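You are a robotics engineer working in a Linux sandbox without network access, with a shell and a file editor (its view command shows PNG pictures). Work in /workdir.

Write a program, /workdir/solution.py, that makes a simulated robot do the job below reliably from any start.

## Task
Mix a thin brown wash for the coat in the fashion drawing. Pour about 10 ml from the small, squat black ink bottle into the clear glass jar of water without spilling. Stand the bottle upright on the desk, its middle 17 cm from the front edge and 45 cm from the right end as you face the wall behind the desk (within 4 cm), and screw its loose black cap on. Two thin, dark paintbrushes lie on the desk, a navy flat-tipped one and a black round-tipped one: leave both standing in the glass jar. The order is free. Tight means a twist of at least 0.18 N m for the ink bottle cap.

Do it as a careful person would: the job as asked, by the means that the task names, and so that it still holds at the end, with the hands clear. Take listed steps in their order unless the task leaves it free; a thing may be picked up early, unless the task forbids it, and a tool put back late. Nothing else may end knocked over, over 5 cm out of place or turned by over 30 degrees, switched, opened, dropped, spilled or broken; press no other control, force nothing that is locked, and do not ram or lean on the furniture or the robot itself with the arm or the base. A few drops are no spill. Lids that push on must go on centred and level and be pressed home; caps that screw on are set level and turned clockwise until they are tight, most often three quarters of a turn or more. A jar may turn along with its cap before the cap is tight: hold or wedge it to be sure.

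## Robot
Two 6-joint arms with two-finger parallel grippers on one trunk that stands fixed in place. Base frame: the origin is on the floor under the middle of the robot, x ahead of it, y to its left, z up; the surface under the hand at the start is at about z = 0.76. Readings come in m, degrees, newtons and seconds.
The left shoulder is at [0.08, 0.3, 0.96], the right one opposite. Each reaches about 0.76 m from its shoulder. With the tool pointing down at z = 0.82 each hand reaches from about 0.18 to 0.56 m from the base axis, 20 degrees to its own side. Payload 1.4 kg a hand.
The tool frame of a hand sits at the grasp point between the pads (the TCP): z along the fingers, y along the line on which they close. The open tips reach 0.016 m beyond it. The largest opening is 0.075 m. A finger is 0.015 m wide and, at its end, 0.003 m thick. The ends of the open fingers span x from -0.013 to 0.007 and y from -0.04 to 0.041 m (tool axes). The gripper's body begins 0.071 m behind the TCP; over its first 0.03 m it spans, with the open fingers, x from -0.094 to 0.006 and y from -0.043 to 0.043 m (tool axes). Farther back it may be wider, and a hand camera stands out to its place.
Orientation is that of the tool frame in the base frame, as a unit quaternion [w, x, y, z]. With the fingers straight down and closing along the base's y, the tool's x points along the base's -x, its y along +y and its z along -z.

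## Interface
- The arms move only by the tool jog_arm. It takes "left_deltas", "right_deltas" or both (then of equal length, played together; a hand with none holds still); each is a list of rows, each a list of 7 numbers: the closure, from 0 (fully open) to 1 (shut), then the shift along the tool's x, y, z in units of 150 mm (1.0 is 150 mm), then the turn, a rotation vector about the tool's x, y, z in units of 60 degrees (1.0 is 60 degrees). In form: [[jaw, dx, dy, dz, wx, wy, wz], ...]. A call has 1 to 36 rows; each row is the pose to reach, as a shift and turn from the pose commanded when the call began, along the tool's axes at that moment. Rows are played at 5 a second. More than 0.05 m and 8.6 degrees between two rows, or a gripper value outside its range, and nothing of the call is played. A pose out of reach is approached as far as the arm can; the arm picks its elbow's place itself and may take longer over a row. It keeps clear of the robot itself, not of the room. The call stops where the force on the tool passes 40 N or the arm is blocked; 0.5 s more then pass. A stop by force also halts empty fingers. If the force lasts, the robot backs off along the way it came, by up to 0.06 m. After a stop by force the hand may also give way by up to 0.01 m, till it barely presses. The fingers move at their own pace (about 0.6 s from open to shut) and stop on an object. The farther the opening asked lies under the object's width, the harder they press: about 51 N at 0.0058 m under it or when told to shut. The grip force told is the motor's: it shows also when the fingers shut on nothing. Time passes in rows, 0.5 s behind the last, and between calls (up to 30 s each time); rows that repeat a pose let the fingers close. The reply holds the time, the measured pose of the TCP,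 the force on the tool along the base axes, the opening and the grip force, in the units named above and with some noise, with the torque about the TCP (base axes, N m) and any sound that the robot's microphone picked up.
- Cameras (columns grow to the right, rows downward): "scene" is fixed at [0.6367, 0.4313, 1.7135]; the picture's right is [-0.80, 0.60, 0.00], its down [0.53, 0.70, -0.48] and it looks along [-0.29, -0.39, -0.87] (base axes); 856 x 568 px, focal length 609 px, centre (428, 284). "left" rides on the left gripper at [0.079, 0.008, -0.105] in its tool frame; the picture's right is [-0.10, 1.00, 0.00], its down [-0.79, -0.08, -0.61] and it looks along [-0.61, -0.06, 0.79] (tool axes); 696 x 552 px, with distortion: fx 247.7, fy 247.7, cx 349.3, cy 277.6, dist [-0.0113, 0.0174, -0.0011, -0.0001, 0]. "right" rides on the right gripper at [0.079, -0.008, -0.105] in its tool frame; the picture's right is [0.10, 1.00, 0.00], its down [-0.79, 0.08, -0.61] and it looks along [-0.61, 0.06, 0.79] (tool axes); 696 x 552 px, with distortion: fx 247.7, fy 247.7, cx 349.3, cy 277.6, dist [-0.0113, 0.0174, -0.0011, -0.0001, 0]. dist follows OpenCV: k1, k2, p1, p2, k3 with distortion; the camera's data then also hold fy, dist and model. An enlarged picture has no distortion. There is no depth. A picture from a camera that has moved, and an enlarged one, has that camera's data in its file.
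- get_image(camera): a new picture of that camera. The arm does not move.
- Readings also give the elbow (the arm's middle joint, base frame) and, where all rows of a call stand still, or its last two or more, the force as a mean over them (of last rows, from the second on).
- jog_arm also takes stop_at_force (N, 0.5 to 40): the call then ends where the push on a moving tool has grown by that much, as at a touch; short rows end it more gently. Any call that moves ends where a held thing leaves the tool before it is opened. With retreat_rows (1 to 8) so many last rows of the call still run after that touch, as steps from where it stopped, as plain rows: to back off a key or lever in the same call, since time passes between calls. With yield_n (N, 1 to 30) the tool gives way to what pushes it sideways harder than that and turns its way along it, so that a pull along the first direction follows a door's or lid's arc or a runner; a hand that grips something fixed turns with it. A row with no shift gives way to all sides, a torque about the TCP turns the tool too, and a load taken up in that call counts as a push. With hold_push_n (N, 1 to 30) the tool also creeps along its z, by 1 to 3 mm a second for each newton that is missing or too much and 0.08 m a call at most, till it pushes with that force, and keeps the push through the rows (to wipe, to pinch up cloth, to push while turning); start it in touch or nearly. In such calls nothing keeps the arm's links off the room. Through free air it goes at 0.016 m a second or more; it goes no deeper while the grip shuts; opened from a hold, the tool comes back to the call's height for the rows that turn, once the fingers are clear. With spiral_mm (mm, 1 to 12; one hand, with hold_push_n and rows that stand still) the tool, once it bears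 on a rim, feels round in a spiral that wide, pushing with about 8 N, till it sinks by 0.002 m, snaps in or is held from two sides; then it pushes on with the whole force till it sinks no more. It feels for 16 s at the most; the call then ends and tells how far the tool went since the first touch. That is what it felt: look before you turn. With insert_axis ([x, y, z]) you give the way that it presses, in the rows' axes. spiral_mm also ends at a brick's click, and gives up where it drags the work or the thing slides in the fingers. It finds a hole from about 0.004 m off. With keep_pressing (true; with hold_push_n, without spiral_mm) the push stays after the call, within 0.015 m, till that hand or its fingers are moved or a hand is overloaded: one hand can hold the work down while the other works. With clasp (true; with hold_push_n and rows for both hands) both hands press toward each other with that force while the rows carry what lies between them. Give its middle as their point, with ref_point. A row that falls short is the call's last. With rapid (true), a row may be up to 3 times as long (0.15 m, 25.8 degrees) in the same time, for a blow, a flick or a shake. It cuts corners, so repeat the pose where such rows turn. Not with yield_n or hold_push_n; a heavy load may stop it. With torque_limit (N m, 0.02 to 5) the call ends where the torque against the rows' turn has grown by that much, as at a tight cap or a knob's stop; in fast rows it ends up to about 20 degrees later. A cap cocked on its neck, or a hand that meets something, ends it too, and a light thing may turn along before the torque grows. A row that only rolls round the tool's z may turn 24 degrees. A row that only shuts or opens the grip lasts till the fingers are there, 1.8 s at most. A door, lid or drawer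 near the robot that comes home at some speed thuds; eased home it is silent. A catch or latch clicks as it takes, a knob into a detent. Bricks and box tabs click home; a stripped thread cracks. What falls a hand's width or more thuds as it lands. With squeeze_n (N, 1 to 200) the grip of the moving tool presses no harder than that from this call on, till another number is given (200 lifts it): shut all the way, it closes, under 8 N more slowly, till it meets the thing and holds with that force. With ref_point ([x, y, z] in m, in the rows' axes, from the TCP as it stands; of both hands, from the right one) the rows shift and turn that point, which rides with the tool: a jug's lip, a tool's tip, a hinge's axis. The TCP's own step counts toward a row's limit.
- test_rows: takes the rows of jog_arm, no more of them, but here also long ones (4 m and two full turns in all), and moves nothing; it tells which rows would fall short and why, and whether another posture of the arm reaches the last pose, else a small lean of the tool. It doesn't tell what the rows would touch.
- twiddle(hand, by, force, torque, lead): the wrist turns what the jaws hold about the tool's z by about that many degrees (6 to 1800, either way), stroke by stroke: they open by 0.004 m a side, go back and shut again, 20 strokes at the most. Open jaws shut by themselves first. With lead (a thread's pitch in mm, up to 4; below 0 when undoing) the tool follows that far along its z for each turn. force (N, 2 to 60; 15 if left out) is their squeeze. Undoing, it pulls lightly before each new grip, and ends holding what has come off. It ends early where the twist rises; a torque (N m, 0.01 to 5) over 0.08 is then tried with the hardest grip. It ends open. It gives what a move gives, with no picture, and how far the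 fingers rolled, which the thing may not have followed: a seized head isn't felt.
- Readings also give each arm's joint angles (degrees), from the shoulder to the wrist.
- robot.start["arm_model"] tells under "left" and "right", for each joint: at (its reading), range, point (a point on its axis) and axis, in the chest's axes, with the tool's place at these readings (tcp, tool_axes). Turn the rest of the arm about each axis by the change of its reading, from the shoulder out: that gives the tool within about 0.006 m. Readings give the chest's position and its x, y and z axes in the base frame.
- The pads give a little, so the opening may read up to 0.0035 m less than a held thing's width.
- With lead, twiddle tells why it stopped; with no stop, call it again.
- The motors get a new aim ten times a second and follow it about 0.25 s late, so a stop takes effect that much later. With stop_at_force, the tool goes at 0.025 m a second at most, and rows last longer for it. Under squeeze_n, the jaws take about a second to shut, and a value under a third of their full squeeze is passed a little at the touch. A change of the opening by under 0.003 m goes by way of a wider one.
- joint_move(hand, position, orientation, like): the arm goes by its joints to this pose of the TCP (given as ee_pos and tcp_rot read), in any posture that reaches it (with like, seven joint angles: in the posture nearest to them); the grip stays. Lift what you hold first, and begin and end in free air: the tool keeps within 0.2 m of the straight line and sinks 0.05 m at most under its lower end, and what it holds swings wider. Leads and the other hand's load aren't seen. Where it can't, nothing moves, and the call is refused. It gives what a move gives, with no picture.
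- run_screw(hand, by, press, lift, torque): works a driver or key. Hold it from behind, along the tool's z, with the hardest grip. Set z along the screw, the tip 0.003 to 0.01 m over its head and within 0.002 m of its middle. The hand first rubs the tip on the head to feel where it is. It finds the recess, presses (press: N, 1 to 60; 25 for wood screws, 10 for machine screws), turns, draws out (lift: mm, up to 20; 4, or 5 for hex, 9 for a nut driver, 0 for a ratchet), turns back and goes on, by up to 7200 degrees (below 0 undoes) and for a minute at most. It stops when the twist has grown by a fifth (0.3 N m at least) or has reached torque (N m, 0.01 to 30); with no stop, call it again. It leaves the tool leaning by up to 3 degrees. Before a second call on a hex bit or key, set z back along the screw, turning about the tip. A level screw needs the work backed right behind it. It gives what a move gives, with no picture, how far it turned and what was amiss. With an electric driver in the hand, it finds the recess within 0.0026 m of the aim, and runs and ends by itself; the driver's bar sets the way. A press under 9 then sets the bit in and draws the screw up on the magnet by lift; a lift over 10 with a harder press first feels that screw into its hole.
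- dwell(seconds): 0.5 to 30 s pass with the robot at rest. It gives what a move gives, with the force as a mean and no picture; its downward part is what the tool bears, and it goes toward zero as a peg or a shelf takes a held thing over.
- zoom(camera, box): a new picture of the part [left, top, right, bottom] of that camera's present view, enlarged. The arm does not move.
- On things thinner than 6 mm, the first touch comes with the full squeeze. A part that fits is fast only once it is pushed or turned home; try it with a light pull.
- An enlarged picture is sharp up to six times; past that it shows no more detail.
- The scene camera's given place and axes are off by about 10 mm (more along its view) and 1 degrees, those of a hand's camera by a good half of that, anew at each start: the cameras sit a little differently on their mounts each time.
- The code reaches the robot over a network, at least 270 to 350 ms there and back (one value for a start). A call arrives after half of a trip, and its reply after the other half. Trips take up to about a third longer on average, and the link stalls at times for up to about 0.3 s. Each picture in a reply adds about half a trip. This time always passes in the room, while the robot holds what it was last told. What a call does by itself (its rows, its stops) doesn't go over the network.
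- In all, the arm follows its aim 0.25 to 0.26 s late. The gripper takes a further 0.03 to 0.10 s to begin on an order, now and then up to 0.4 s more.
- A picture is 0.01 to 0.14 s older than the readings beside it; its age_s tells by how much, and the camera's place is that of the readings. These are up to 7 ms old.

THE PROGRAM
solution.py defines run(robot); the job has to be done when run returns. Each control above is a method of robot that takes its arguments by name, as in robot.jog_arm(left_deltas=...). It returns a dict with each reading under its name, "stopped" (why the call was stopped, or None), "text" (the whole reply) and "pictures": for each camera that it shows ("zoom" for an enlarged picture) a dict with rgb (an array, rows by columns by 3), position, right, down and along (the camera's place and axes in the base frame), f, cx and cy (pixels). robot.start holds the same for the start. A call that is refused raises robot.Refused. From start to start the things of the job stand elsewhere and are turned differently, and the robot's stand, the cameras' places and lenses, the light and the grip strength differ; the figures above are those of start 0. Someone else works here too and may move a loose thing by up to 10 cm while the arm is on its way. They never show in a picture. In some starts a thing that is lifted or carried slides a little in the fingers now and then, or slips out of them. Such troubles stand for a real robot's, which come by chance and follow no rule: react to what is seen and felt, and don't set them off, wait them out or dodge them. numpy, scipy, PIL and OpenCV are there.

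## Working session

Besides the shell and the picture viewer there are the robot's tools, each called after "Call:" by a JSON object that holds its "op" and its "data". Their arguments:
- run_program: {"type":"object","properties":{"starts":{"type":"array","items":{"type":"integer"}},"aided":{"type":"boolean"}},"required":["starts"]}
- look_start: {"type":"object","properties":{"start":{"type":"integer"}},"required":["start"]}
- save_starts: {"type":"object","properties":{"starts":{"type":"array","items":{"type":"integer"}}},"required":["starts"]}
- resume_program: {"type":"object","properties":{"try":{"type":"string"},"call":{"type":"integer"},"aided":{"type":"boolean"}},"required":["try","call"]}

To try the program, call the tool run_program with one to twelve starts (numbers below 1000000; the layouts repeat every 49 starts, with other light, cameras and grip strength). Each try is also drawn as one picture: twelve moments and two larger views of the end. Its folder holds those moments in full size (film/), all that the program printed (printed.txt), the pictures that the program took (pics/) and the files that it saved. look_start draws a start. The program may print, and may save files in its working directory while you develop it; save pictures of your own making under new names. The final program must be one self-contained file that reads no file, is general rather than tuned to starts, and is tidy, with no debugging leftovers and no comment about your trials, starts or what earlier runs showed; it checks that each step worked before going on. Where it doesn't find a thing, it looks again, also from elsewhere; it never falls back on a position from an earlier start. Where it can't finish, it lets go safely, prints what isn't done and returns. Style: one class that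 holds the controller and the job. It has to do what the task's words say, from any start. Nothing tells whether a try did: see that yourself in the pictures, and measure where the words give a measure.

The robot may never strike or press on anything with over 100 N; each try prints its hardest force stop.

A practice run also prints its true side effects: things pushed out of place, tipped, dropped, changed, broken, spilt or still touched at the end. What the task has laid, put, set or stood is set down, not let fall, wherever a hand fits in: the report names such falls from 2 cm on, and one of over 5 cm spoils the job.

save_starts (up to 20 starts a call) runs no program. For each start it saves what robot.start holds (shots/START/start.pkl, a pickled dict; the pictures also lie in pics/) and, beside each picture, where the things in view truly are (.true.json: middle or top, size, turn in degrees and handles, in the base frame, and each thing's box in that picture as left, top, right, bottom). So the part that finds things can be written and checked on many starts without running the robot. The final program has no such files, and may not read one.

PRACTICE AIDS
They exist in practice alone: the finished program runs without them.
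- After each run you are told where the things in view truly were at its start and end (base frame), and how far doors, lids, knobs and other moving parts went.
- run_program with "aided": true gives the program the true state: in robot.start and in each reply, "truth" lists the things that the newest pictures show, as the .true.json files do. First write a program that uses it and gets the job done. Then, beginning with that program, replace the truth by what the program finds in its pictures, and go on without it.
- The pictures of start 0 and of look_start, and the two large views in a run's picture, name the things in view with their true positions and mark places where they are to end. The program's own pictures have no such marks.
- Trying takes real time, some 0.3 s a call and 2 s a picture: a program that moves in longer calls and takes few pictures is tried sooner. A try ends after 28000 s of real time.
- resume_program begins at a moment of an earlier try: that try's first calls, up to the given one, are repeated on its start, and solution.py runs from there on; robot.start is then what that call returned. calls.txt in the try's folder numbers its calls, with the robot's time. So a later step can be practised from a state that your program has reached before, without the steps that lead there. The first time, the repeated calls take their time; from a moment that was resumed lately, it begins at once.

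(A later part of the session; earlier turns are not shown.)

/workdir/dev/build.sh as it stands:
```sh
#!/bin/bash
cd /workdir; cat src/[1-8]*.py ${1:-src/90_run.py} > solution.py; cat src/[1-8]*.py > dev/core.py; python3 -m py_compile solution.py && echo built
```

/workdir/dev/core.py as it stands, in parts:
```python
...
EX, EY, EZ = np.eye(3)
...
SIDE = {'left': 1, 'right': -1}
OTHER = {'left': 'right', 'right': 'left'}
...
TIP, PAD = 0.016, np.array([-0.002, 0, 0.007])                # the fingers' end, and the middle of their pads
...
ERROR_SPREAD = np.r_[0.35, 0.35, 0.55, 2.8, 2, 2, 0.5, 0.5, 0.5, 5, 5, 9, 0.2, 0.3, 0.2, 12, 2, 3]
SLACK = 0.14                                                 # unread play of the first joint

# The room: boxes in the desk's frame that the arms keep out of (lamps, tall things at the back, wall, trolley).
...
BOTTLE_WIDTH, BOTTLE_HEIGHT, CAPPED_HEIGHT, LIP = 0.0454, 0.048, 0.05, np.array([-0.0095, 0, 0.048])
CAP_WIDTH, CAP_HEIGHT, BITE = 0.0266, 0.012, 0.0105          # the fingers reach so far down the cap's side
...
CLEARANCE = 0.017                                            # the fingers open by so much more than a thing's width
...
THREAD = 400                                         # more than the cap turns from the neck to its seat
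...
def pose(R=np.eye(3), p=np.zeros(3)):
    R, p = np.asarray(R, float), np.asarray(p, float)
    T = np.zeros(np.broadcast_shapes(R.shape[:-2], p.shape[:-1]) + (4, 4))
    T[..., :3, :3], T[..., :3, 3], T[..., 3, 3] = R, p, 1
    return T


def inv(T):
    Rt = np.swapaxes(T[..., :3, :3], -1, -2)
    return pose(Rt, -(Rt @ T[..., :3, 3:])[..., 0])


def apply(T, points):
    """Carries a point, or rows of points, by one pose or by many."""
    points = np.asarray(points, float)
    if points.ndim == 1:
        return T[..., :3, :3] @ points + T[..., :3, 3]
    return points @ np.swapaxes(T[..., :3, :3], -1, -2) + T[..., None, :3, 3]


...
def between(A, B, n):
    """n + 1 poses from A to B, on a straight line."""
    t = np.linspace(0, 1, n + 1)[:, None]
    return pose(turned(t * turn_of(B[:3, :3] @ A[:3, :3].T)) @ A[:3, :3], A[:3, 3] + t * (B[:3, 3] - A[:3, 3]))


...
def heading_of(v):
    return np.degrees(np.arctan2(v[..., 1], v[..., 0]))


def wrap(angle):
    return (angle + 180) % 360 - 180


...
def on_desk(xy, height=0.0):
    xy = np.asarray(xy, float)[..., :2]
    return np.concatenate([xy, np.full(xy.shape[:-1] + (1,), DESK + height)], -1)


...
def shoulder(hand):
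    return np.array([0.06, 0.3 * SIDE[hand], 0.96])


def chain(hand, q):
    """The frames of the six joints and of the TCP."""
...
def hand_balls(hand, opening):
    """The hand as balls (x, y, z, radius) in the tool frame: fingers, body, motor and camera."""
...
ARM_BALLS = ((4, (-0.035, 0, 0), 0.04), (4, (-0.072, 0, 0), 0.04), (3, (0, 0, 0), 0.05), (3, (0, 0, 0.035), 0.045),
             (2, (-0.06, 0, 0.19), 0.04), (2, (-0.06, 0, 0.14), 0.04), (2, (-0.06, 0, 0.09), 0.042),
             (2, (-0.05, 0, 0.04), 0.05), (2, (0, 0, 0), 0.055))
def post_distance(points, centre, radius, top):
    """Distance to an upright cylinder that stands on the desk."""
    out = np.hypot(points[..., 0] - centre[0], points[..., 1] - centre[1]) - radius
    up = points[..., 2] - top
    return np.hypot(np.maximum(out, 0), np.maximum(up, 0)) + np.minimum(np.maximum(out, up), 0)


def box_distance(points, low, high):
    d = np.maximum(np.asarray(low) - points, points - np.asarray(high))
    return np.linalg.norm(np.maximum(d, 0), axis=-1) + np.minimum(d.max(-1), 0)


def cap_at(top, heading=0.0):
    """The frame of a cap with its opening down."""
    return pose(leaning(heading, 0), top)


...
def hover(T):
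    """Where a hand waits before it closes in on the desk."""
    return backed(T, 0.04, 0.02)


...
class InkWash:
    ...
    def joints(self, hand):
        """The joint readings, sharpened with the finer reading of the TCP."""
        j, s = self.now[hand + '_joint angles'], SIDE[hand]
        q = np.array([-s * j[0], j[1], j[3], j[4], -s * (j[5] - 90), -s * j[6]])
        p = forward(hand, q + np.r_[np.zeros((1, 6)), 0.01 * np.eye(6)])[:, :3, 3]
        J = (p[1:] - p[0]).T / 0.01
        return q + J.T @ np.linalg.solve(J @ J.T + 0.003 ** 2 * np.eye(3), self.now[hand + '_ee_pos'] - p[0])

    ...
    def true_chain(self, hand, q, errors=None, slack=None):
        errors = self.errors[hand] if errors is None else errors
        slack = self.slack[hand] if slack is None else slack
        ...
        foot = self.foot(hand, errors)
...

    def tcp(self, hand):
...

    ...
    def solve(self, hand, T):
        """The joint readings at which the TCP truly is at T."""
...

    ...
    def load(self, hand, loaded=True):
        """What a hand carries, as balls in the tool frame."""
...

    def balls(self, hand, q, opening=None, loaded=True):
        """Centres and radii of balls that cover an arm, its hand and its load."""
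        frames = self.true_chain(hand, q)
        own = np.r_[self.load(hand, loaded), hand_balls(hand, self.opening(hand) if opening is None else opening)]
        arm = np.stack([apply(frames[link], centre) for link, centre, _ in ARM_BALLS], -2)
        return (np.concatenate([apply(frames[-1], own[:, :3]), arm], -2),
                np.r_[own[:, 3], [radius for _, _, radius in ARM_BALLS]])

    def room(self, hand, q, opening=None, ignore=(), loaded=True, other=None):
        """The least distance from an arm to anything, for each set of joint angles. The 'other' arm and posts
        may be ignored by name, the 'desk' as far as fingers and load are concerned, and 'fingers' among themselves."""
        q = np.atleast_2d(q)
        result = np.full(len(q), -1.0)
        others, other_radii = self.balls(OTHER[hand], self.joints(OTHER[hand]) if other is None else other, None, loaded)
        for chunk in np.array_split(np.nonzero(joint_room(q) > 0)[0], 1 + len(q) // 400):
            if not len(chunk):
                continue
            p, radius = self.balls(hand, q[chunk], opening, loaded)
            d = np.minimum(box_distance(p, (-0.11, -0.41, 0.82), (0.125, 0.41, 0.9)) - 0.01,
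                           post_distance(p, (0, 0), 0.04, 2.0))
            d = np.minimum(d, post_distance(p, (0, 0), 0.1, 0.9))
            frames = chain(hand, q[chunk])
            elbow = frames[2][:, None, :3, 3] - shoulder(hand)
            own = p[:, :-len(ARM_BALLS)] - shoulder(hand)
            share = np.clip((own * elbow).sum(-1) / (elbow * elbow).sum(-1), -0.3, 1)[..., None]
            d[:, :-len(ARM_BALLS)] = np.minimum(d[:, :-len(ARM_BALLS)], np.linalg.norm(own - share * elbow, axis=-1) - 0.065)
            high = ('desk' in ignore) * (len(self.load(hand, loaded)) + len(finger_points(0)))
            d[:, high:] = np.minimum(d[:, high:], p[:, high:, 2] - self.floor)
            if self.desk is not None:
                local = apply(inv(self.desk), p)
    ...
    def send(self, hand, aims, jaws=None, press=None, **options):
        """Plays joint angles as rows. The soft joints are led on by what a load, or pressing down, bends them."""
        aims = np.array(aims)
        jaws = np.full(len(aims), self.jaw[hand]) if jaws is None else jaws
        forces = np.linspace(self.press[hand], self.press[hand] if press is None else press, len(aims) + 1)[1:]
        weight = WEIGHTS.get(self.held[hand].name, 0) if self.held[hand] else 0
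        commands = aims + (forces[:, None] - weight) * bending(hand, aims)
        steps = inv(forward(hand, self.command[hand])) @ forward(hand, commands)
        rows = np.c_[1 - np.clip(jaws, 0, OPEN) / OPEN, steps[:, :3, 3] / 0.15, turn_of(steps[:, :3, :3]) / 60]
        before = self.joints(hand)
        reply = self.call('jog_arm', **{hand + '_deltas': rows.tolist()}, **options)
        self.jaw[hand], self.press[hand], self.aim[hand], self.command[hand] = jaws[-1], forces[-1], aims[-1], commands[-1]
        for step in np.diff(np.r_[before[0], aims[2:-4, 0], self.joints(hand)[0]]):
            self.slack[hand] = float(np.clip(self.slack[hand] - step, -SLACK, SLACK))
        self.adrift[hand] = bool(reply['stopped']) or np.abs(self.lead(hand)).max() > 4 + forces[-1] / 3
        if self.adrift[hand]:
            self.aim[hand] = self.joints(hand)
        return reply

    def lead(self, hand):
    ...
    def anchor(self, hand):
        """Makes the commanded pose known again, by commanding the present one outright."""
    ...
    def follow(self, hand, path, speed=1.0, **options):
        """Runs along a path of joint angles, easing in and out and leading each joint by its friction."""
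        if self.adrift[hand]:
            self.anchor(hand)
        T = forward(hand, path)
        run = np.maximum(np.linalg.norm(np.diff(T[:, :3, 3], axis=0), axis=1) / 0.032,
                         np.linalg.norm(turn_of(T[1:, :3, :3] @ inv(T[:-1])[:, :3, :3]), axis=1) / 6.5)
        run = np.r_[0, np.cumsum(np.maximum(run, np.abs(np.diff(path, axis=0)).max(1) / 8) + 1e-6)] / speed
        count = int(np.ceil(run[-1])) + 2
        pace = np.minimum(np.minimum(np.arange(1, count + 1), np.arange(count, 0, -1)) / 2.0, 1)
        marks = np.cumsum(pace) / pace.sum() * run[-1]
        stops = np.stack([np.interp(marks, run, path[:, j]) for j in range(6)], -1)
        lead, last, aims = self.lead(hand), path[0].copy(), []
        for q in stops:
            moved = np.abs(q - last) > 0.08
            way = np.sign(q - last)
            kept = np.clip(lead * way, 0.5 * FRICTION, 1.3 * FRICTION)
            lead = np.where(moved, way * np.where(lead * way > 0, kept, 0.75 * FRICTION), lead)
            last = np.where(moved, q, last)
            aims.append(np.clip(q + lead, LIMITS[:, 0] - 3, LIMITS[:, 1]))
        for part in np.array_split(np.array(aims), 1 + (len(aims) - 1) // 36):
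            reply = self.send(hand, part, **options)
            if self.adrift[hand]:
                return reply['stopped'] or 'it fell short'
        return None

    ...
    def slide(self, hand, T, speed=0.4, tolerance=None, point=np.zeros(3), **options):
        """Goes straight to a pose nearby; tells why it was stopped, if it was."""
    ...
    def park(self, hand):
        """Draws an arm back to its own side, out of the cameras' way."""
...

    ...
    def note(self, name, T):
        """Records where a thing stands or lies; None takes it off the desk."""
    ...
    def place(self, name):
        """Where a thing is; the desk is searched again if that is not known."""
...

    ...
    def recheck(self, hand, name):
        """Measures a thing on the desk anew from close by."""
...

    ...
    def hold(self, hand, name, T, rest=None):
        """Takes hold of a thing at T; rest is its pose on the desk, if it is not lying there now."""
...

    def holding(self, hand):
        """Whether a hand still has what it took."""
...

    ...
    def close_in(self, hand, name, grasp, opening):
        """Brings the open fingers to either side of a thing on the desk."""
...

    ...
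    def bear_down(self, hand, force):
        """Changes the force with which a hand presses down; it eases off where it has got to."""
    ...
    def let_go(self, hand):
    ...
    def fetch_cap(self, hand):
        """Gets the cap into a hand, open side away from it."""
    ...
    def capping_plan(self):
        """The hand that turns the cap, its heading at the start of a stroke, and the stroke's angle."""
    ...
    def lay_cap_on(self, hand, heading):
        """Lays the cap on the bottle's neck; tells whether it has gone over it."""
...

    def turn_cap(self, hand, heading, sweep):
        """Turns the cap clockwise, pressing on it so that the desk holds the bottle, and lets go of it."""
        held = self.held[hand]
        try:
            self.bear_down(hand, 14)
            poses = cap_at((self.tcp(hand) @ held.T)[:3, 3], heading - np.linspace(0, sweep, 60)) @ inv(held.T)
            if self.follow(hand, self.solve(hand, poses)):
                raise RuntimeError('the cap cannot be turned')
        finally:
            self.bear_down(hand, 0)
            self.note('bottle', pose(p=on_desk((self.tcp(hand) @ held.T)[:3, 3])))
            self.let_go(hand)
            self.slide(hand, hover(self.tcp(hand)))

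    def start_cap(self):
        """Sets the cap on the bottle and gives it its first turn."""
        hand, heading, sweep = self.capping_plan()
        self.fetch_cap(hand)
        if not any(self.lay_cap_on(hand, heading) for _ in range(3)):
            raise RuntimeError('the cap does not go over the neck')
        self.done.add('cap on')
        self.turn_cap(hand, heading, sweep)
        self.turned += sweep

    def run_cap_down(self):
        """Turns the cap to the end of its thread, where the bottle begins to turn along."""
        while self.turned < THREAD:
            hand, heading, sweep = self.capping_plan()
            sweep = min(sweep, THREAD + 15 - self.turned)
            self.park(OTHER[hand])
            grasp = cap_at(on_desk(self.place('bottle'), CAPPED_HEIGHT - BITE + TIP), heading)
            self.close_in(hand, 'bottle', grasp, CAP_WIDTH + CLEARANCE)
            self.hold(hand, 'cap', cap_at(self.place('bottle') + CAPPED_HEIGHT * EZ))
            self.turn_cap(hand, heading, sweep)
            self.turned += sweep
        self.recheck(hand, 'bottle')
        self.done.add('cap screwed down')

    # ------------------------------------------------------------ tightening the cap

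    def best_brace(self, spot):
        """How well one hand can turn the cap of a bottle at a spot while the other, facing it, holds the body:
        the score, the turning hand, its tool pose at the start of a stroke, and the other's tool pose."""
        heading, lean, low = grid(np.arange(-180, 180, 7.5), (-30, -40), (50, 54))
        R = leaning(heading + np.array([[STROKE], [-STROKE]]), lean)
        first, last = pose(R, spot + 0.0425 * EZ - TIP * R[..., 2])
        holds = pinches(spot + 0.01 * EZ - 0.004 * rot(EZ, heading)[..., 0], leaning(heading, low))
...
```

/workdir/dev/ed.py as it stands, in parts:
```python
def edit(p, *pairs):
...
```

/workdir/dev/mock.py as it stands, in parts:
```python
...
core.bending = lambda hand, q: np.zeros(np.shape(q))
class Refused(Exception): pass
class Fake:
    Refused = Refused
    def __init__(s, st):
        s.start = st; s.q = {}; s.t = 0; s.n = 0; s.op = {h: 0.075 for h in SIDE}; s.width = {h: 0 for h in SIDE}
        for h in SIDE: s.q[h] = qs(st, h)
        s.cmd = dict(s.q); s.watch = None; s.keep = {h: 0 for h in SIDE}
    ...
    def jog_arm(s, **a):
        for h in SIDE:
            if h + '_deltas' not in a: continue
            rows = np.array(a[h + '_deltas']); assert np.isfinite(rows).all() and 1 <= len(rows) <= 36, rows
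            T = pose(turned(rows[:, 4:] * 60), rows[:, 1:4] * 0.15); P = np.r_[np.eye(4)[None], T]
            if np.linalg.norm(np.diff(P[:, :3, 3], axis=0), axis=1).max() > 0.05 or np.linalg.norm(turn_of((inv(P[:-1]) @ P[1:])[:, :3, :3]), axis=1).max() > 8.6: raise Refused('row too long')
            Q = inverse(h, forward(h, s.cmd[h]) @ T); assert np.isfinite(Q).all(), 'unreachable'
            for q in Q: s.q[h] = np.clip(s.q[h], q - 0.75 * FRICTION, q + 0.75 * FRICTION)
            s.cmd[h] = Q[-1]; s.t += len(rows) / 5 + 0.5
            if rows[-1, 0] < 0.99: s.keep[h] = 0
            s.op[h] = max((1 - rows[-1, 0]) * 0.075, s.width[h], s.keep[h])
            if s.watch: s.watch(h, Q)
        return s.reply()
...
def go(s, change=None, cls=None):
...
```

```bash
cd /workdir && for s in 72 64 81 50 54 59 96 74; do echo == $s; grep -n "lay_cap_on" -A40 runs/029_start$s/printed.txt | grep -E "press|turn_cap|STOPPED|SOUND|close .* bottle" | cut -c1-200 | head -24; done
```

```text
== 72
43-[135 349s] close right bottle  sup 0.92 [ 1.7  0.  -0.4] [-0. -0. -0.] at [ 0.379 -0.16   0.761] tilt 0.0 ([0.384, -0.158, 0.784], -90.0, 0)
44-[137 354s] close right bottle  sup 0.57 [ 0.   0.2 -0.7] [-0. -0.  0.] at [ 0.379 -0.159  0.76 ] tilt 0.0 ([0.384, -0.158, 0.784], -90.0, 0)
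46-[147 370s] press 6 [2.3, 2.9, 9.0] M [-0.02, 0.1, -0.03] z 55.3
47-[148 372s] press 10 [0.1, 0.0, 13.2] M [-0.03, 0.11, -0.05] z 54.5
48-[148 372s] > turn_cap right
49-[149 374s] press 14 [0.0, 1.4, 16.1] M [0.03, 0.12, -0.02] z 53.9
50-[151 385s] press 0 [-5.1, -0.6, 1.6] M [0.02, -0.03, -0.01] z 48.5
54-[156 398s] close right bottle  sup 0.82 [-0.7  0.4  0.3] [-0. -0.  0.] at [ 0.372 -0.162  0.76 ] tilt 0.0 ([0.378, -0.16, 0.784], -101.0, 0)
55-[161 408s] close right bottle  sup 0.77 [ 0.7 -0.2  1.6] [ 0. -0. -0.] at [ 0.373 -0.162  0.762] tilt 0.0 ([0.378, -0.16, 0.784], -101.0, 0)
58-[167 418s] > turn_cap right
59-[168 420s] press 14 [0.7, -0.1, 11.3] M [0.01, -0.05, -0.01] z 49.6
60-[170 431s] press 0 [-5.0, -0.6, -0.3] M [0.01, -0.06, -0.03] z 49.6
62-[173 436s] close right bottle  sup 0.91 [ 0.6 -1.6 -0.4] [ 0. -0. -0.] at [ 0.371 -0.162  0.76 ] tilt 0.0 ([0.377, -0.161, 0.784], -109.0, 0)
66-[179 452s] close left bottle  sup 0.74 [-0.2 -0.8  0.1] [ 0.  0. -0.] at [ 0.371 -0.163  0.76 ] tilt 0.0 ([0.377, -0.161, 0.784], -109.0, 0)
67-[183 462s] close right bottle  sup 0.80 [ 0.4  0.2 -0.5] [-0. -0.  0.] at [ 0.371 -0.162  0.759] tilt 0.0 ([0.377, -0.161, 0.784], -109.0, 0)
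68-[185 467s] close right bottle  sup 0.62 [-0.7  1.5 -0.2] [-0. -0. -0.] at [ 0.371 -0.161  0.759] tilt 0.0 ([0.377, -0.161, 0.784], -109.0, 0)
80-[215 527s] close right bottle  sup 0.72 [-1.9 -5.  -0. ] [ 0. -0. -0.] at [ 0.369 -0.166  0.759] tilt 0.0 ([0.375, -0.165, 0.784], -90.0, 0)
== 64
== 81
== 50
87-[243 655s] close right bottle  sup 0.89 [1.8 0.8 0.2] [0. 0. 0.] at [ 0.397 -0.116  0.76 ] tilt 0.0 ([0.387, -0.117, 0.784], 41.0, 0)
88-[245 660s] close right bottle  sup 0.63 [-0.4 -0.4 -0.5] [-0. -0.  0.] at [ 0.397 -0.117  0.76 ] tilt 0.0 ([0.387, -0.117, 0.784], 41.0, 0)
89-[251 671s] press 6 [2.5, 1.5, 9.9] M [0.06, 0.09, 0.06] z 55.7
90-[252 673s] press 10 [2.4, 1.5, 12.6] M [0.1, 0.11, 0.03] z 55.3
91-[252 673s] > turn_cap right
92-[253 675s] press 14 [-0.7, -1.0, 16.0] M [0.05, 0.09, 0.05] z 54.8
93-[255 686s] press 0 [-0.6, -0.6, -0.2] M [0.09, -0.04, 0.0] z 48.1
97-[261 700s] close right bottle  sup 0.78 [-0.1  0.9  0.8] [-0. -0. -0.] at [ 0.395 -0.116  0.761] tilt 0.0 ([0.385, -0.116, 0.784], 38.0, 0)
98-[263 705s] close right bottle  sup 0.76 [ 0.7 -0.3  1.3] [-0. -0. -0.] at [ 0.396 -0.116  0.762] tilt 0.0 ([0.385, -0.116, 0.784], 38.0, 0)
101-[267 713s] > turn_cap right
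102-[268 716s] press 14 [2.9, 2.5, 12.1] M [0.09, 0.07, 0.04] z 50.9
103-[270 727s] press 0 [-1.6, 0.6, -0.3] M [0.1, -0.05, 0.03] z 50.6
105-[273 731s] close right bottle  sup 0.89 [ 0.3  0.5 -0.7] [-0. -0. -0.] at [ 0.394 -0.112  0.759] tilt 0.0 ([0.384, -0.113, 0.784], 11.0, 0)
109-[279 748s] close left bottle  sup 0.76 [-1.8 -1.3  0.6] [-0.  0.  0.] at [ 0.392 -0.114  0.76 ] tilt 0.0 ([0.384, -0.113, 0.784], 11.0, 0)
110-[283 758s] close right bottle  sup 0.78 [ 1.   0.5 -0.6] [-0.  0. -0.] at [ 0.393 -0.113  0.759] tilt 0.0 ([0.384, -0.113, 0.784], 11.0, 0)
111-[291 772s] close right bottle  sup 0.98 [ 0.1 -0.1 -2.2] [ 0.  0. -0.] at [ 0.393 -0.113  0.757] tilt 0.0 ([0.384, -0.113, 0.784], 11.0, 0)
121-[315 823s] close right bottle  sup 0.78 [-1.  -1.7 -0.4] [ 0.  0. -0.] at [ 0.392 -0.115  0.757] tilt 0.0 ([0.383, -0.115, 0.784], 28.0, 0)
== 54
== 59
43-[136 387s] close right bottle  sup 0.86 [ 2.5 -0.8 -0.7] [-0. -0. -0.] at [ 0.404 -0.1    0.761] tilt 0.0 ([0.4, -0.102, 0.784], 101.0, 0)
44-[138 392s] close right bottle  sup 0.63 [-0.2  0.5 -0.5] [-0. -0. -0.] at [ 0.404 -0.099  0.76 ] tilt 0.0 ([0.4, -0.102, 0.784], 101.0, 0)
46-[148 407s] press 6 [2.2, 0.9, 10.0] M [0.06, 0.18, 0.01] z 55.5
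47-[149 409s] press 10 [-0.5, 0.7, 12.3] M [0.04, 0.14, 0.0] z 54.7
48-[149 409s] > turn_cap right
49-[150 412s] press 14 [-0.4, 0.5, 16.3] M [0.0, 0.2, 0.0] z 53.9
50-[152 422s] press 0 [3.2, 0.1, 0.8] M [0.03, 0.0, 0.02] z 48.4
54-[159 439s] close right bottle  sup 0.87 [ 0.3 -0.9  0.7] [-0. -0. -0.] at [ 0.4   -0.102  0.761] tilt 0.0 ([0.397, -0.104, 0.784], 96.0, 0)
55-[162 444s] close right bottle  sup 0.74 [0.9 0.4 1.4] [-0. -0. -0.] at [ 0.401 -0.102  0.762] tilt 0.0 ([0.397, -0.104, 0.784], 96.0, 0)
58-[164 450s] > turn_cap right
59-[165 452s] press 14 [0.2, 0.5, 13.6] M [0.0, 0.02, -0.04] z 49.8
60-[167 463s] press 0 [-2.8, -1.8, -0.2] M [0.08, 0.02, 0.01] z 50.3
62-[170 467s] close right bottle  sup 0.90 [ 0.7 -0.9 -0.8] [-0. -0. -0.] at [ 0.399 -0.101  0.759] tilt 0.0 ([0.396, -0.104, 0.784], 85.0, 0)
66-[175 482s] close left bottle  sup 0.78 [-0.8 -2.2  0.2] [ 0.  0. -0.] at [ 0.398 -0.103  0.759] tilt 0.0 ([0.396, -0.104, 0.784], 85.0, 0)
67-[180 493s] close right bottle  sup 0.65 [ 0.6  1.2 -0.3] [-0.  0. -0.] at [ 0.399 -0.102  0.759] tilt 0.0 ([0.396, -0.104, 0.784], 85.0, 0)
68-[184 501s] close right bottle  sup 0.56 [-0.6  1.  -0.4] [-0.  0.  0.] at [ 0.398 -0.101  0.759] tilt 0.0 ([0.396, -0.104, 0.784], 85.0, 0)
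81-[218 564s] close right bottle  sup 0.67 [ 0.6 -3.9  0. ] [0. 0. 0.] at [ 0.399 -0.105  0.759] tilt 0.0 ([0.396, -0.107, 0.784], 106.0, 0)
== 96
42-[137 358s] close right bottle  sup 0.85 [-0.2 -0.3  0.3] [ 0. -0.  0.] at [ 0.384 -0.125  0.759] tilt 0.0 ([0.388, -0.122, 0.784], 92.0, 0)
43-[139 363s] close right bottle  sup 0.63 [ 0.1 -0.2 -0.4] [-0.  0. -0.] at [ 0.384 -0.125  0.759] tilt 0.0 ([0.388, -0.122, 0.784], 92.0, 0)
44-[149 380s] press 6 [-0.2, 0.6, 9.2] M [-0.01, 0.14, -0.07] z 54.3
45-[150 382s] press 10 [2.0, 1.8, 13.9] M [-0.03, 0.21, 0.02] z 53.6
46-[150 382s] > turn_cap right
47-[151 384s] press 14 [0.0, 0.1, 15.5] M [0.03, 0.13, -0.01] z 52.5
48-[153 395s] press 0 [0.6, 0.5, 0.4] M [0.06, -0.05, 0.05] z 49.0
52-[159 409s] close right bottle  sup 0.68 [0.7 0.3 1.9] [-0. -0.  0.] at [ 0.374 -0.129  0.762] tilt 0.0 ([0.378, -0.126, 0.784], 81.0, 0)
53-[162 416s] close right bottle  sup 0.62 [ 0.7 -0.3  0.7] [ 0. -0. -0.] at [ 0.375 -0.129  0.763] tilt 0.0 ([0.378, -0.126, 0.784], 81.0, 0)
56-[167 425s] > turn_cap right
57-[168 428s] press 14 [1.3, -0.2, 8.4] M [-0.09, 0.03, -0.06] z 49.1
58-[170 438s] press 0 [2.4, 2.0, 1.0] M [-0.03, 0.05, -0.04] z 49.6
60-[173 443s] close right bottle  sup 0.91 [-0.2 -1.1 -0. ] [ 0.  0. -0.] at [ 0.371 -0.128  0.76 ] tilt 0.0 ([0.376, -0.126, 0.784], 78.0, 0)
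64-[179 459s] close left bottle  sup 0.69 [ 2.6 -3.2 -0.9] [ 0.  0. -0.] at [ 0.374 -0.132  0.759] tilt 0.0 ([0.376, -0.126, 0.784], 78.0, 0)
65-[183 469s] close right bottle  sup 0.74 [0.4 2.8 0. ] [-0.  0.  0.] at [ 0.374 -0.129  0.759] tilt 0.0 ([0.376, -0.126, 0.784], 78.0, 0)
66-[185 474s] close right bottle  sup 0.83 [-0.8  0.5 -1.6] [-0.  0.  0.] at [ 0.373 -0.128  0.757] tilt 0.0 ([0.376, -0.126, 0.784], 78.0, 0)
== 74
43-[139 377s] close right bottle  sup 0.83 [-0.5 -1.   0.3] [ 0. -0.  0.] at [ 0.391 -0.203  0.76 ] tilt 0.0 ([0.389, -0.201, 0.784], 9.0, 0)
44-[141 382s] close right bottle  sup 0.58 [ 0.5  0.  -0.6] [-0.  0. -0.] at [ 0.391 -0.203  0.759] tilt 0.0 ([0.389, -0.201, 0.784], 9.0, 0)
46-[151 398s] press 6 [1.0, 1.8, 10.9] M [0.14, 0.11, 0.02] z 56.1
47-[152 400s] press 10 [-1.1, 0.3, 13.4] M [0.09, 0.07, 0.03] z 55.6
48-[152 400s] > turn_cap right
49-[153 402s] press 14 [-1.8, -0.2, 17.4] M [0.13, 0.09, -0.03] z 55.2
50-[155 412s] press 0 [1.2, 0.3, 0.1] M [0.03, -0.04, -0.01] z 48.7
54-[160 425s] close right bottle  sup 0.85 [-1.2  1.6  0.5] [-0. -0. -0.] at [ 0.386 -0.202  0.76 ] tilt 0.0 ([0.385, -0.2, 0.784], 3.0, 0)
55-[162 430s] close right bottle  sup 0.70 [ 0.5 -0.5  1. ] [-0. -0. -0.] at [ 0.387 -0.203  0.761] tilt 0.0 ([0.385, -0.2, 0.784], 3.0, 0)
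58-[167 440s] > turn_cap right
59-[168 443s] press 14 [2.8, 0.7, 12.1] M [0.01, 0.08, 0.01] z 50.2
60-[170 453s] press 0 [-1.3, 1.1, 1.2] M [0.05, -0.01, -0.03] z 50.0
62-[173 457s] close right bottle  sup 0.90 [ 0.2 -0.5 -1.2] [-0. -0. -0.] at [ 0.382 -0.2    0.759] tilt 0.0 ([0.38, -0.197, 0.784], -42.0, 0)
66-[179 474s] close left bottle  sup 0.76 [-0.9 -0.9  0.3] [0. 0. 0.] at [ 0.381 -0.201  0.759] tilt 0.0 ([0.38, -0.197, 0.784], -42.0, 0)
67-[185 486s] close right bottle  sup 0.78 [-0.1  1.7 -0.3] [-0. -0. -0.] at [ 0.381 -0.199  0.759] tilt 0.0 ([0.38, -0.197, 0.784], -42.0, 0)
68-[191 495s] close right bottle  sup 1.00 [-0.1  0.1 -2. ] [ 0.  0. -0.] at [ 0.381 -0.199  0.757] tilt 0.0 ([0.38, -0.197, 0.784], -42.0, 0)
79-[225 559s] close right bottle  sup 0.92 [ 1.1  1.4 -0.7] [-0.  0. -0.] at [ 0.382 -0.198  0.756] tilt 0.0 ([0.381, -0.195, 0.784], -26.0, 0)
```

```bash
cd /workdir && cat dev/ed.py && python3 - <<'EOF'
import sys; sys.path.insert(0,'dev')
from ed import *
edit('src/10_head.py',
("SLACK = 0.14                                                 # unread play of the first joint\n",
"SLACK = 0.14                                                 # unread play of the first joint\n"
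"CHEST = ((-0.11, -0.431, 0.7), (0.157, 0.431, 0.854))\n"
"GUARD = 0.009                                                # the robot stops arms that it reads nearer to its body\n"))
edit('src/20_geom.py',
("def cap_at(top, heading=0.0):",
'''def trunk_distance(centres):
    """Distance to the robot's chest, column and shoulders, for the balls of a hand followed by those of its arm."""
    d = np.minimum(box_distance(centres, *CHEST), post_distance(centres, (0, 0), 0.04, 2.0))
    d = np.minimum(d, post_distance(centres, (0, 0), 0.09, 0.89))
    own = slice(-len(ARM_BALLS))
    for hand in SIDE:
        d[:, own] = np.minimum(d[:, own], post_distance(centres[:, own], shoulder(hand), 0.053, 1.007))
    return d


def cap_at(top, heading=0.0):'''))
edit('src/50_control.py',
('''    def balls(self, hand, q, opening=None, loaded=True):
        """Centres and radii of balls that cover an arm, its hand and its load."""
        frames = self.true_chain(hand, q)
''','''    def balls(self, hand, q, opening=None, loaded=True, as_read=False):
        """Centres and radii of balls that cover a load, its hand and its arm, where they are or where they are read."""
        frames = chain(hand, q) if as_read else self.true_chain(hand, q)
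'''),
('''            d = np.minimum(box_distance(p, (-0.11, -0.41, 0.82), (0.125, 0.41, 0.9)) - 0.01,
                           post_distance(p, (0, 0), 0.04, 2.0))
            d = np.minimum(d, post_distance(p, (0, 0), 0.1, 0.9))
''','''            d = trunk_distance(p)
            near = np.nonzero((d - radius).min(1) < 0.07)[0]
            if len(near):
                read = self.balls(hand, q[chunk[near]], opening, loaded, as_read=True)[0]
                d[near] = np.minimum(d[near], trunk_distance(read) - GUARD)
'''),
('''        aims = np.array(aims)
        jaws = np.full''','''        if self.adrift[hand]:
            self.anchor(hand)
        aims = np.array(aims)
        jaws = np.full'''))
between('src/80_job.py', "    def turn_cap(self, hand, heading, sweep):", "    # ------------------------------------------------------------ tightening the cap",
'''    def turn_cap(self, hand, heading, sweep):
        """Turns the cap clockwise, pressing on it so that the desk holds the bottle, and lets go of it.
        Where a jolt stops the arm, it goes on from there."""
        held, angle = self.held[hand], 0
        try:
            for _ in range(4):
                self.bear_down(hand, 14)
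                top = (self.tcp(hand) @ held.T)[:3, 3]
                poses = cap_at(top, heading - np.linspace(angle, sweep, 60)) @ inv(held.T)
                stopped = self.follow(hand, self.solve(hand, poses))
                angle = wrap(heading - sweep / 2 - heading_of(-self.tcp(hand)[:3, 0])) + sweep / 2
                if not stopped or angle > sweep - 10:
                    return
            raise RuntimeError('the cap cannot be turned')
        finally:
            self.turned += angle
            self.bear_down(hand, 0)
            self.note('bottle', pose(p=on_desk((self.tcp(hand) @ held.T)[:3, 3])))
            self.let_go(hand)
            self.slide(hand, hover(self.tcp(hand)))

    def start_cap(self):
        """Sets the cap on the bottle and gives it its first turn."""
        hand, heading, sweep = self.capping_plan()
        self.fetch_cap(hand)
        if not any(self.lay_cap_on(hand, heading) for _ in range(3)):
            raise RuntimeError('the cap does not go over the neck')
        self.done.add('cap on')
        self.turn_cap(hand, heading, sweep)

    def run_cap_down(self):
        """Turns the cap to the end of its thread, where the bottle begins to turn along."""
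        while self.turned < THREAD:
            hand, heading, sweep = self.capping_plan()
            self.park(OTHER[hand])
            grasp = cap_at(on_desk(self.place('bottle'), CAPPED_HEIGHT - BITE + TIP), heading)
            self.close_in(hand, 'bottle', grasp, CAP_WIDTH + CLEARANCE)
            self.hold(hand, 'cap', cap_at(self.place('bottle') + CAPPED_HEIGHT * EZ))
            self.turn_cap(hand, heading, min(sweep, THREAD + 15 - self.turned))
        self.recheck(hand, 'bottle')
        self.done.add('cap screwed down')

''')
edit('src/80_job.py',
('''            self.anchor(hand)
            if self.holding(hand):
''','''            self.anchor(hand)
            if self.holding(hand) and self.held[hand].name == 'cap' and 'cap on' in self.done:
                self.let_go(hand)
            if self.holding(hand):
'''))
edit('dev/mock.py',
("            for q in Q: s.q[h] =", "            g = guard(h, Q, s.op[h])\n            if g.min() < 0.0: print('GUARD', h, '%.4f' % g.min(), Q[g.argmin()].round())\n            for q in Q: s.q[h] ="),
("class Refused(Exception): pass\n", '''class Refused(Exception): pass
def guard(h, Q, op):
    F = chain(h, Q); own = hand_balls(h, op)
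    p = np.concatenate([apply(F[-1], own[:, :3]), np.stack([apply(F[l], c) for l, c, _ in ARM_BALLS], -2)], -2)
    return (trunk_distance(p) - np.r_[own[:, 3], [r for _, _, r in ARM_BALLS]]).min(1) - 0.007
'''))
EOF
dev/build.sh; cat dev/ld.py | head -30; python3 -c "
import sys; sys.path.insert(0,'dev')
from core import *
T=cap_at(np.zeros(3),37.); print(heading_of(-T[:3,0]))"
```

```text
def edit(p, *pairs):
    s=open(p).read()
    for a,b in pairs:
        assert s.count(a)==1, (p,a,s.count(a))
        s=s.replace(a,b)
    open(p,'w').write(s)
def between(p,a,b,new):
    s=open(p).read(); i=s.index(a); j=s.index(b,i) if b else len(s)
    open(p,'w').write(s[:i]+new+s[j:])
built
import sys,pickle; sys.path.insert(0,'/workdir/dev')
import numpy as np, cv2
from util import start,deskT,truth,mont
from core import *
np.set_printoptions(precision=3,suppress=True,linewidth=200)
exec(open('/workdir/dev/devbase.py').read())
def load(path): return Dev.restore(None,path)
def qs(r,hand):
    j,s=r[hand+'_joint angles'],SIDE[hand]
    return np.array([-s*j[0],j[1],j[3],j[4],-s*(j[5]-90),-s*j[6]])
SURVEYS={0:'007',9:'007',2:'012',15:'012',19:'012',24:'012',32:'012',35:'012',43:'012',47:'012'}
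def survey(s): return load(f'/workdir/runs/{SURVEYS[s]}_start{s}/survey.pkl')
def crop(v,c,half,size=240,marks=None):
    uv=project(v,c); k=size/2/(v.f*half/max((c-v.T[:3,3])@v.T[:3,2],0.02))
    M=np.array([[k,0,size/2-k*uv[0]],[0,k,size/2-k*uv[1]]]); im=cv2.warpAffine(v.rgb[...,::-1].copy(),M,(size,size),flags=cv2.INTER_CUBIC)
    if marks is not None:
        for p in marks: cv2.circle(im,tuple(int(x) for x in np.clip((p-uv)*k+size/2,-99,9999)),1,(0,255,0),-1)
    return im
def seeing(views,c,n=5):
    return sorted([v for v in views if np.all((project(v,c)>20)&(project(v,c)<np.array(v.rgb.shape[1::-1])-20)) and sample(v.clear,project(v,c[None]))[0]>0.5],key=lambda v:np.linalg.norm(v.T[:3,3]-c)/v.f)[:n]
def gauge(s,ex):
    E,ok=find_desk([ex['whole']]+ex['tiles']+ex['views']); return shifted(E,E[:3,:3]@(0,0.0025,0))@inv(deskT(s))
_truth=truth
def truth(s):
    t=_truth(s); D=deskT(s); yaw=turn_of(D[:3,:3])[2]
    for n,c,a in (('ink bottle cap',(0.414,0.642,0.766),-90),('navy flat brush',(0.069,0.67,0.763),-90),('black round brush',(0.23,0.87,0.763),90),
                  ('navy fine liner',(0.406,0.61,0.765),-48),('charcoal pencil',(0.428,0.568,0.764),-37)):
        t.setdefault(n,dict(centre=apply(D,np.array(c)),yaw=a+yaw))
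    return t
def fatten(v):
37.0
```

```bash
cd /workdir && python3 - <<'EOF'
import sys; sys.path.insert(0,'dev')
from ed import *
edit('src/80_job.py', ("heading_of(-self.tcp(hand)[:3, 0]))", "heading_of(-(self.tcp(hand) @ held.T)[:3, 0]))"))
EOF
dev/build.sh; cd dev; export OMP_NUM_THREADS=1; (python3 mock.py $(seq 0 2 48) > /tmp/m0.txt 2>&1 &) ; python3 mock.py $(seq 1 2 47) > /tmp/m1.txt 2>&1; sleep 20; cat /tmp/m0.txt /tmp/m1.txt | grep -v "The job is done" | sort -n | cut -c1-220
```

```text
built
0 8 bottle:r8 cap:l43 brace1.2r bottle:r0 black :l10 navy b:r0 noobs calls 137 T 411 cpu 14 [-0. -0.]
1 8 bottle:r0 bottle:l8 noobs cap:l47 brace1.5r bottle:r0 black :l20 navy b:l10 noobs calls 150 T 444 cpu 14 [-0. -0.]
2 8 bottle:r8 dragl cap:l43 brace0.9r bottle:r0 black :l20 navy b:r10 calls 150 T 454 cpu 20 [-0. -0.]
3 8 bottle:r0 cap:l43 brace1.5r black :l10 noobs navy b:l0 noobs calls 119 T 355 cpu 10 [-21.  -0.]
4 8 bottle:r0 nodragl dragr cap:r43 cap:r0 brace1.3r black :l20 noobs navy b:l10 noobs calls 144 T 429 cpu 11 [-21.   0.]
5 8 bottle:r49 bottle:r8 cap:l40 brace1.2l bottle:r30 black :l0 navy b:r20 noobs calls 155 T 454 cpu 13 [-0.  0.]
6 8 bottle:r8 cap:l47 brace0.9r bottle:r0 black :l20 navy b:r10 noobs calls 141 T 419 cpu 15 [-0. -0.]
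7 8 bottle:r8 cap:l43 brace1.1r bottle:r0 black :l10 navy b:r0 calls 146 T 440 cpu 15 [-0. -0.]
8 8 bottle:r0 dragl cap:l43 brace1.3r black :l20 noobs navy b:r10 noobs calls 131 T 396 cpu 10 [-21.   0.]
9 8 bottle:r42 bottle:r8 noobs cap:l40 brace1.0l bottle:r30 black :l0 navy b:l10 calls 154 T 458 cpu 14 [-0.  0.]
10 8 bottle:r0 cap:l43 brace1.5r black :l10 noobs navy b:l0 noobs calls 116 T 348 cpu 9 [-22.   1.]
11 8 bottle:r0 cap:l43 brace1.5r black :l10 noobs navy b:l0 noobs calls 115 T 350 cpu 10 [-21.   2.]
12 8 bottle:r8 noobs cap:l43 brace1.1r bottle:r0 black :l10 navy b:r0 calls 135 T 417 cpu 14 [-0. -0.]
13 8 bottle:r8 cap:l40 brace1.0r black :l0 noobs navy b:l10 noobs calls 134 T 381 cpu 11 [ -3. -16.]
14 8 bottle:r8 cap:l43 brace0.8r bottle:r0 black :l10 navy b:r0 noobs calls 135 T 407 cpu 15 [-0. -0.]
15 8 bottle:r0 noobs cap:l43 brace1.5r black :l10 noobs navy b:r0 noobs calls 118 T 360 cpu 10 [-21.   0.]
16 8 bottle:r8 cap:l47 brace1.0r bottle:r0 black :l20 navy b:r10 noobs calls 141 T 417 cpu 13 [-0. -0.]
17 8 bottle:r0 cap:l43 brace1.5r bottle:r0 black :l10 navy b:r0 calls 139 T 418 cpu 14 [-0. -0.]
18 8 bottle:r8 cap:l43 brace1.3r bottle:r42 black :l10 navy b:r10 calls 143 T 431 cpu 13 [-0.  0.]
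19 8 bottle:r8 noobs dragl cap:l43 brace1.0r bottle:r0 black :l20 noobs navy b:l10 noobs calls 145 T 432 cpu 14 [-0. -0.]
20 8 bottle:r8 cap:l47 brace1.1r bottle:r0 black :l20 noobs navy b:r10 noobs calls 135 T 402 cpu 12 [-0. -0.]
21 8 bottle:r0 cap:l43 brace1.5r black :l10 navy b:l0 noobs calls 118 T 365 cpu 11 [-21.   2.]
22 8 bottle:r8 cap:l43 brace1.5r bottle:r0 black :l10 noobs navy b:l0 noobs calls 130 T 384 cpu 12 [-0. -0.]
23 8 bottle:r0 cap:l40 brace1.5r black :l0 noobs navy b:l0 noobs calls 115 T 353 cpu 11 [19.  2.]
24 8 bottle:r0 dragl cap:l40 brace1.5r black :l20 noobs navy b:l10 calls 133 T 401 cpu 10 [-22.   2.]
25 7 bottle:r8 cap:l43 brace1.5r black :l0 noobs navy b:r0 TROUBLE the right hand finds no free way calls 106 T 314 cpu 34 [19.  2.]
26 8 bottle:r0 cap:l45 brace1.5r black :l10 noobs navy b:l0 noobs calls 118 T 353 cpu 10 [-21.   2.]
27 8 bottle:r0 cap:l45 brace1.5r black :l10 noobs navy b:l0 noobs calls 116 T 349 cpu 10 [-21.   2.]
28 8 bottle:r49 bottle:r8 cap:l40 brace1.0l bottle:r30 black :l0 navy b:l10 calls 162 T 483 cpu 14 [0. 0.]
29 8 bottle:r42 bottle:r8 cap:l40 brace1.1l bottle:r30 black :l0 navy b:r40 calls 153 T 451 cpu 13 [-0.  0.]
30 8 bottle:r0 dragl cap:l43 brace1.5r bottle:r0 black :l20 noobs navy b:l10 calls 153 T 454 cpu 12 [-0. -0.]
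31 8 bottle:r8 cap:l47 brace1.0r bottle:r0 black :l10 noobs navy b:r0 noobs calls 136 T 397 cpu 14 [-0. -0.]
32 8 bottle:r8 noobs nodragl cap:r35 cap:r0 brace1.0r bottle:r0 black :r30 black :l0 navy b:r20 calls 171 T 536 cpu 63 [-0. -0.]
33 8 bottle:r0 cap:l45 brace1.5r black :l10 noobs navy b:l0 calls 122 T 376 cpu 10 [-21.   2.]
34 8 bottle:r8 dragl cap:l43 brace1.0r bottle:r0 black :l20 navy b:r10 calls 151 T 463 cpu 15 [-0. -0.]
35 8 bottle:r8 dragl cap:l43 brace1.0r bottle:r0 black :l20 noobs navy b:r10 noobs calls 146 T 429 cpu 13 [-0. -0.]
36 8 bottle:r8 cap:l47 brace1.3r bottle:r0 black :l10 noobs navy b:r0 noobs calls 136 T 405 cpu 14 [-0. -0.]
37 8 bottle:r8 dragl cap:l43 brace1.2r bottle:r0 black :l20 navy b:r10 noobs calls 147 T 440 cpu 14 [-0. -0.]
38 8 bottle:r8 dragl cap:l43 brace0.9r bottle:r0 black :l20 noobs navy b:r10 calls 152 T 449 cpu 13 [-0. -0.]
39 8 bottle:r8 dragl cap:l43 brace0.8r bottle:r0 black :l20 noobs navy b:l10 calls 150 T 447 cpu 14 [-0. -0.]
40 8 bottle:r0 nodragl dragr cap:r45 cap:r0 brace1.5r black :l20 noobs navy b:l10 noobs calls 145 T 426 cpu 11 [-21.   0.]
41 8 bottle:r49 bottle:r8 cap:l40 brace1.1l bottle:r30 black :l0 navy b:r10 noobs calls 151 T 444 cpu 12 [-0. -1.]
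42 8 bottle:r0 cap:l40 brace1.5r black :l0 navy b:l0 noobs calls 121 T 377 cpu 11 [19.  2.]
43 8 bottle:l8 nodragr cap:l40 cap:l0 brace1.5l black :l10 navy b:l0 navy b:r0 calls 157 T 478 cpu 20 [ 2. 22.]
44 8 bottle:r8 dragl cap:l43 brace1.1r bottle:r0 black :l20 navy b:r20 calls 153 T 457 cpu 14 [-0. -0.]
45 8 bottle:r8 cap:l43 brace0.9r bottle:r0 black :l0 navy b:r0 calls 144 T 438 cpu 33 [-0. -0.]
46 8 bottle:r8 noobs dragl cap:l43 brace1.4r bottle:r0 black :l20 navy b:l0 noobs calls 150 T 441 cpu 13 [-0. -0.]
47 8 bottle:r8 cap:l47 brace0.6r bottle:r0 black :l20 navy b:r10 calls 146 T 435 cpu 14 [-0. -0.]
```

```bash
cd /workdir/dev; cat t33.py; export OMP_NUM_THREADS=1; TB=1 python3 t33.py 25 2>&1 | tail -30 | cut -c1-250; tail -2 /tmp/m0.txt
```

```text
from mock import *
class M(Mock):
    def follow(j, hand, path, *a, **k):
        r = super().follow(hand, path, *a, **k)
        if r: print('follow', hand, r, 'from', np.round(path[0]), 'to', np.round(path[-1]), 'at', np.round(j.joints(hand), 1), 'cmd', np.round(j.command[hand], 1), 'fakecmd', np.round(j.robot.cmd[hand], 1), 'maxq', path.max(0).round(), path.min(0).round())
        return r
    def route(j, hand, goal, level=False):
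        r = super().route(hand, goal, level)
        if r is None:
            q = j.joints(hand); o = OTHER[hand]
            print('route', hand, q.round(), 'room', j.room(hand, q), j.room(hand, q, ignore=('other',)), j.room(hand, q, ignore=('other', 'bottle')), 'goal', goal, j.room(hand, goal), j.room(hand, goal, ignore=('other',)), j.room(hand, goal, 0.04), j.desk.round(2), j.opening(hand), 'tcp', j.tcp(hand)[:3, 3].round(3), j.tcp(o)[:3, 3].round(3), j.joints(o).round(), j.posts)
        return r
go(int(sys.argv[1]), cls=M)
Traceback (most recent call last):
  File "/workdir/dev/mock.py", line 93, in attempt
    try: step(*a)
         ~~~~^^^^
  File "/workdir/dev/core.py", line 2206, in stand_brush
    self.dip_brush(name)
    ~~~~~~~~~~~~~~^^^^^^
  File "/workdir/dev/core.py", line 2193, in dip_brush
    self.travel(hand, above, speed=0.8)
    ~~~~~~~~~~~^^^^^^^^^^^^^^^^^^^^^^^^
  File "/workdir/dev/core.py", line 1147, in travel
    raise RuntimeError(f'the {hand} hand finds no free way')
RuntimeError: the right hand finds no free way
route right [ 58.  33. 103.  45.  -1.  58.] room [-0.005] [-0.005] [-0.005] goal [ 32.015  51.86   49.804  70.226 -68.301  92.37 ] [0.014] [0.014] [0.014] [[ 1.    0.    0.    0.2 ]
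 [ 0.    1.    0.   -0.65]
 [ 0.    0.    1.    0.  ]
 [ 0.    0.    0.    1.  ]] 0.0036 tcp [0.214 0.02  0.808] [0.245 0.595 0.984] [ 58.  -5. 112.  38.   0.  -0.] {'bottle': (array([ 0.389, -0.198,  0.76 ]), 0.024, 0.811), 'jar': (array([0.425, 0.076, 0.76 ]), 0.042, 0.87), ('black brush', 0): (array(
25 7 bottle:r8 cap:l43 brace1.5r black :l0 noobs navy b:r0 TROUBLE the right hand finds no free way calls 106 T 314 cpu 34 [19.  2.]
The job is done.
48 8 bottle:r8 cap:l43 brace1.0r bottle:r0 black :l10 noobs navy b:r0 noobs calls 134 T 395 cpu 15 [-0. -0.]
```

```bash
cd /workdir/dev; cat > t41.py <<'EOF'
from mock import *
class M(Mock):
    def route(j, hand, goal, level=False):
        q = j.joints(hand)
        if j.held[hand] and 'navy' in j.held[hand].name:
            p, r = j.balls(hand, q[None]); d = trunk_distance(p)[0] - r; p2, _ = j.balls(hand, q[None], as_read=True); d2 = trunk_distance(p2)[0] - r
            k = d2.argmin(); print('true', d.min(), 'read', d2.min(), k, len(r), p2[0, k], r[k], j.room(hand, q), j.room(hand, q, loaded=False))
            print(j.tcp(hand), j.held[hand].T)
            raise SystemError
        return super().route(hand, goal, level)
go(int(sys.argv[1]), cls=M)
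EOF
OMP_NUM_THREADS=1 python3 t41.py 25
```

```text
true 0.0064621526929006835 read 0.004331576859473194 14 190 [0.165 0.021 0.798] 0.004 [-0.005] [0.024]
[[-1.    -0.001 -0.001  0.214]
 [-0.001  1.    -0.002  0.02 ]
 [ 0.001 -0.002 -1.     0.808]
 [ 0.     0.     0.     1.   ]] [[ 0.001  0.     1.    -0.154]
 [ 0.     1.     0.    -0.   ]
 [-1.     0.     0.001  0.014]
 [ 0.     0.     0.     1.   ]]
25 7 bottle:r8 cap:l43 brace1.5r black :l0 noobs navy b:r0 calls 106 T 314 cpu 10 [19.  2.]
```

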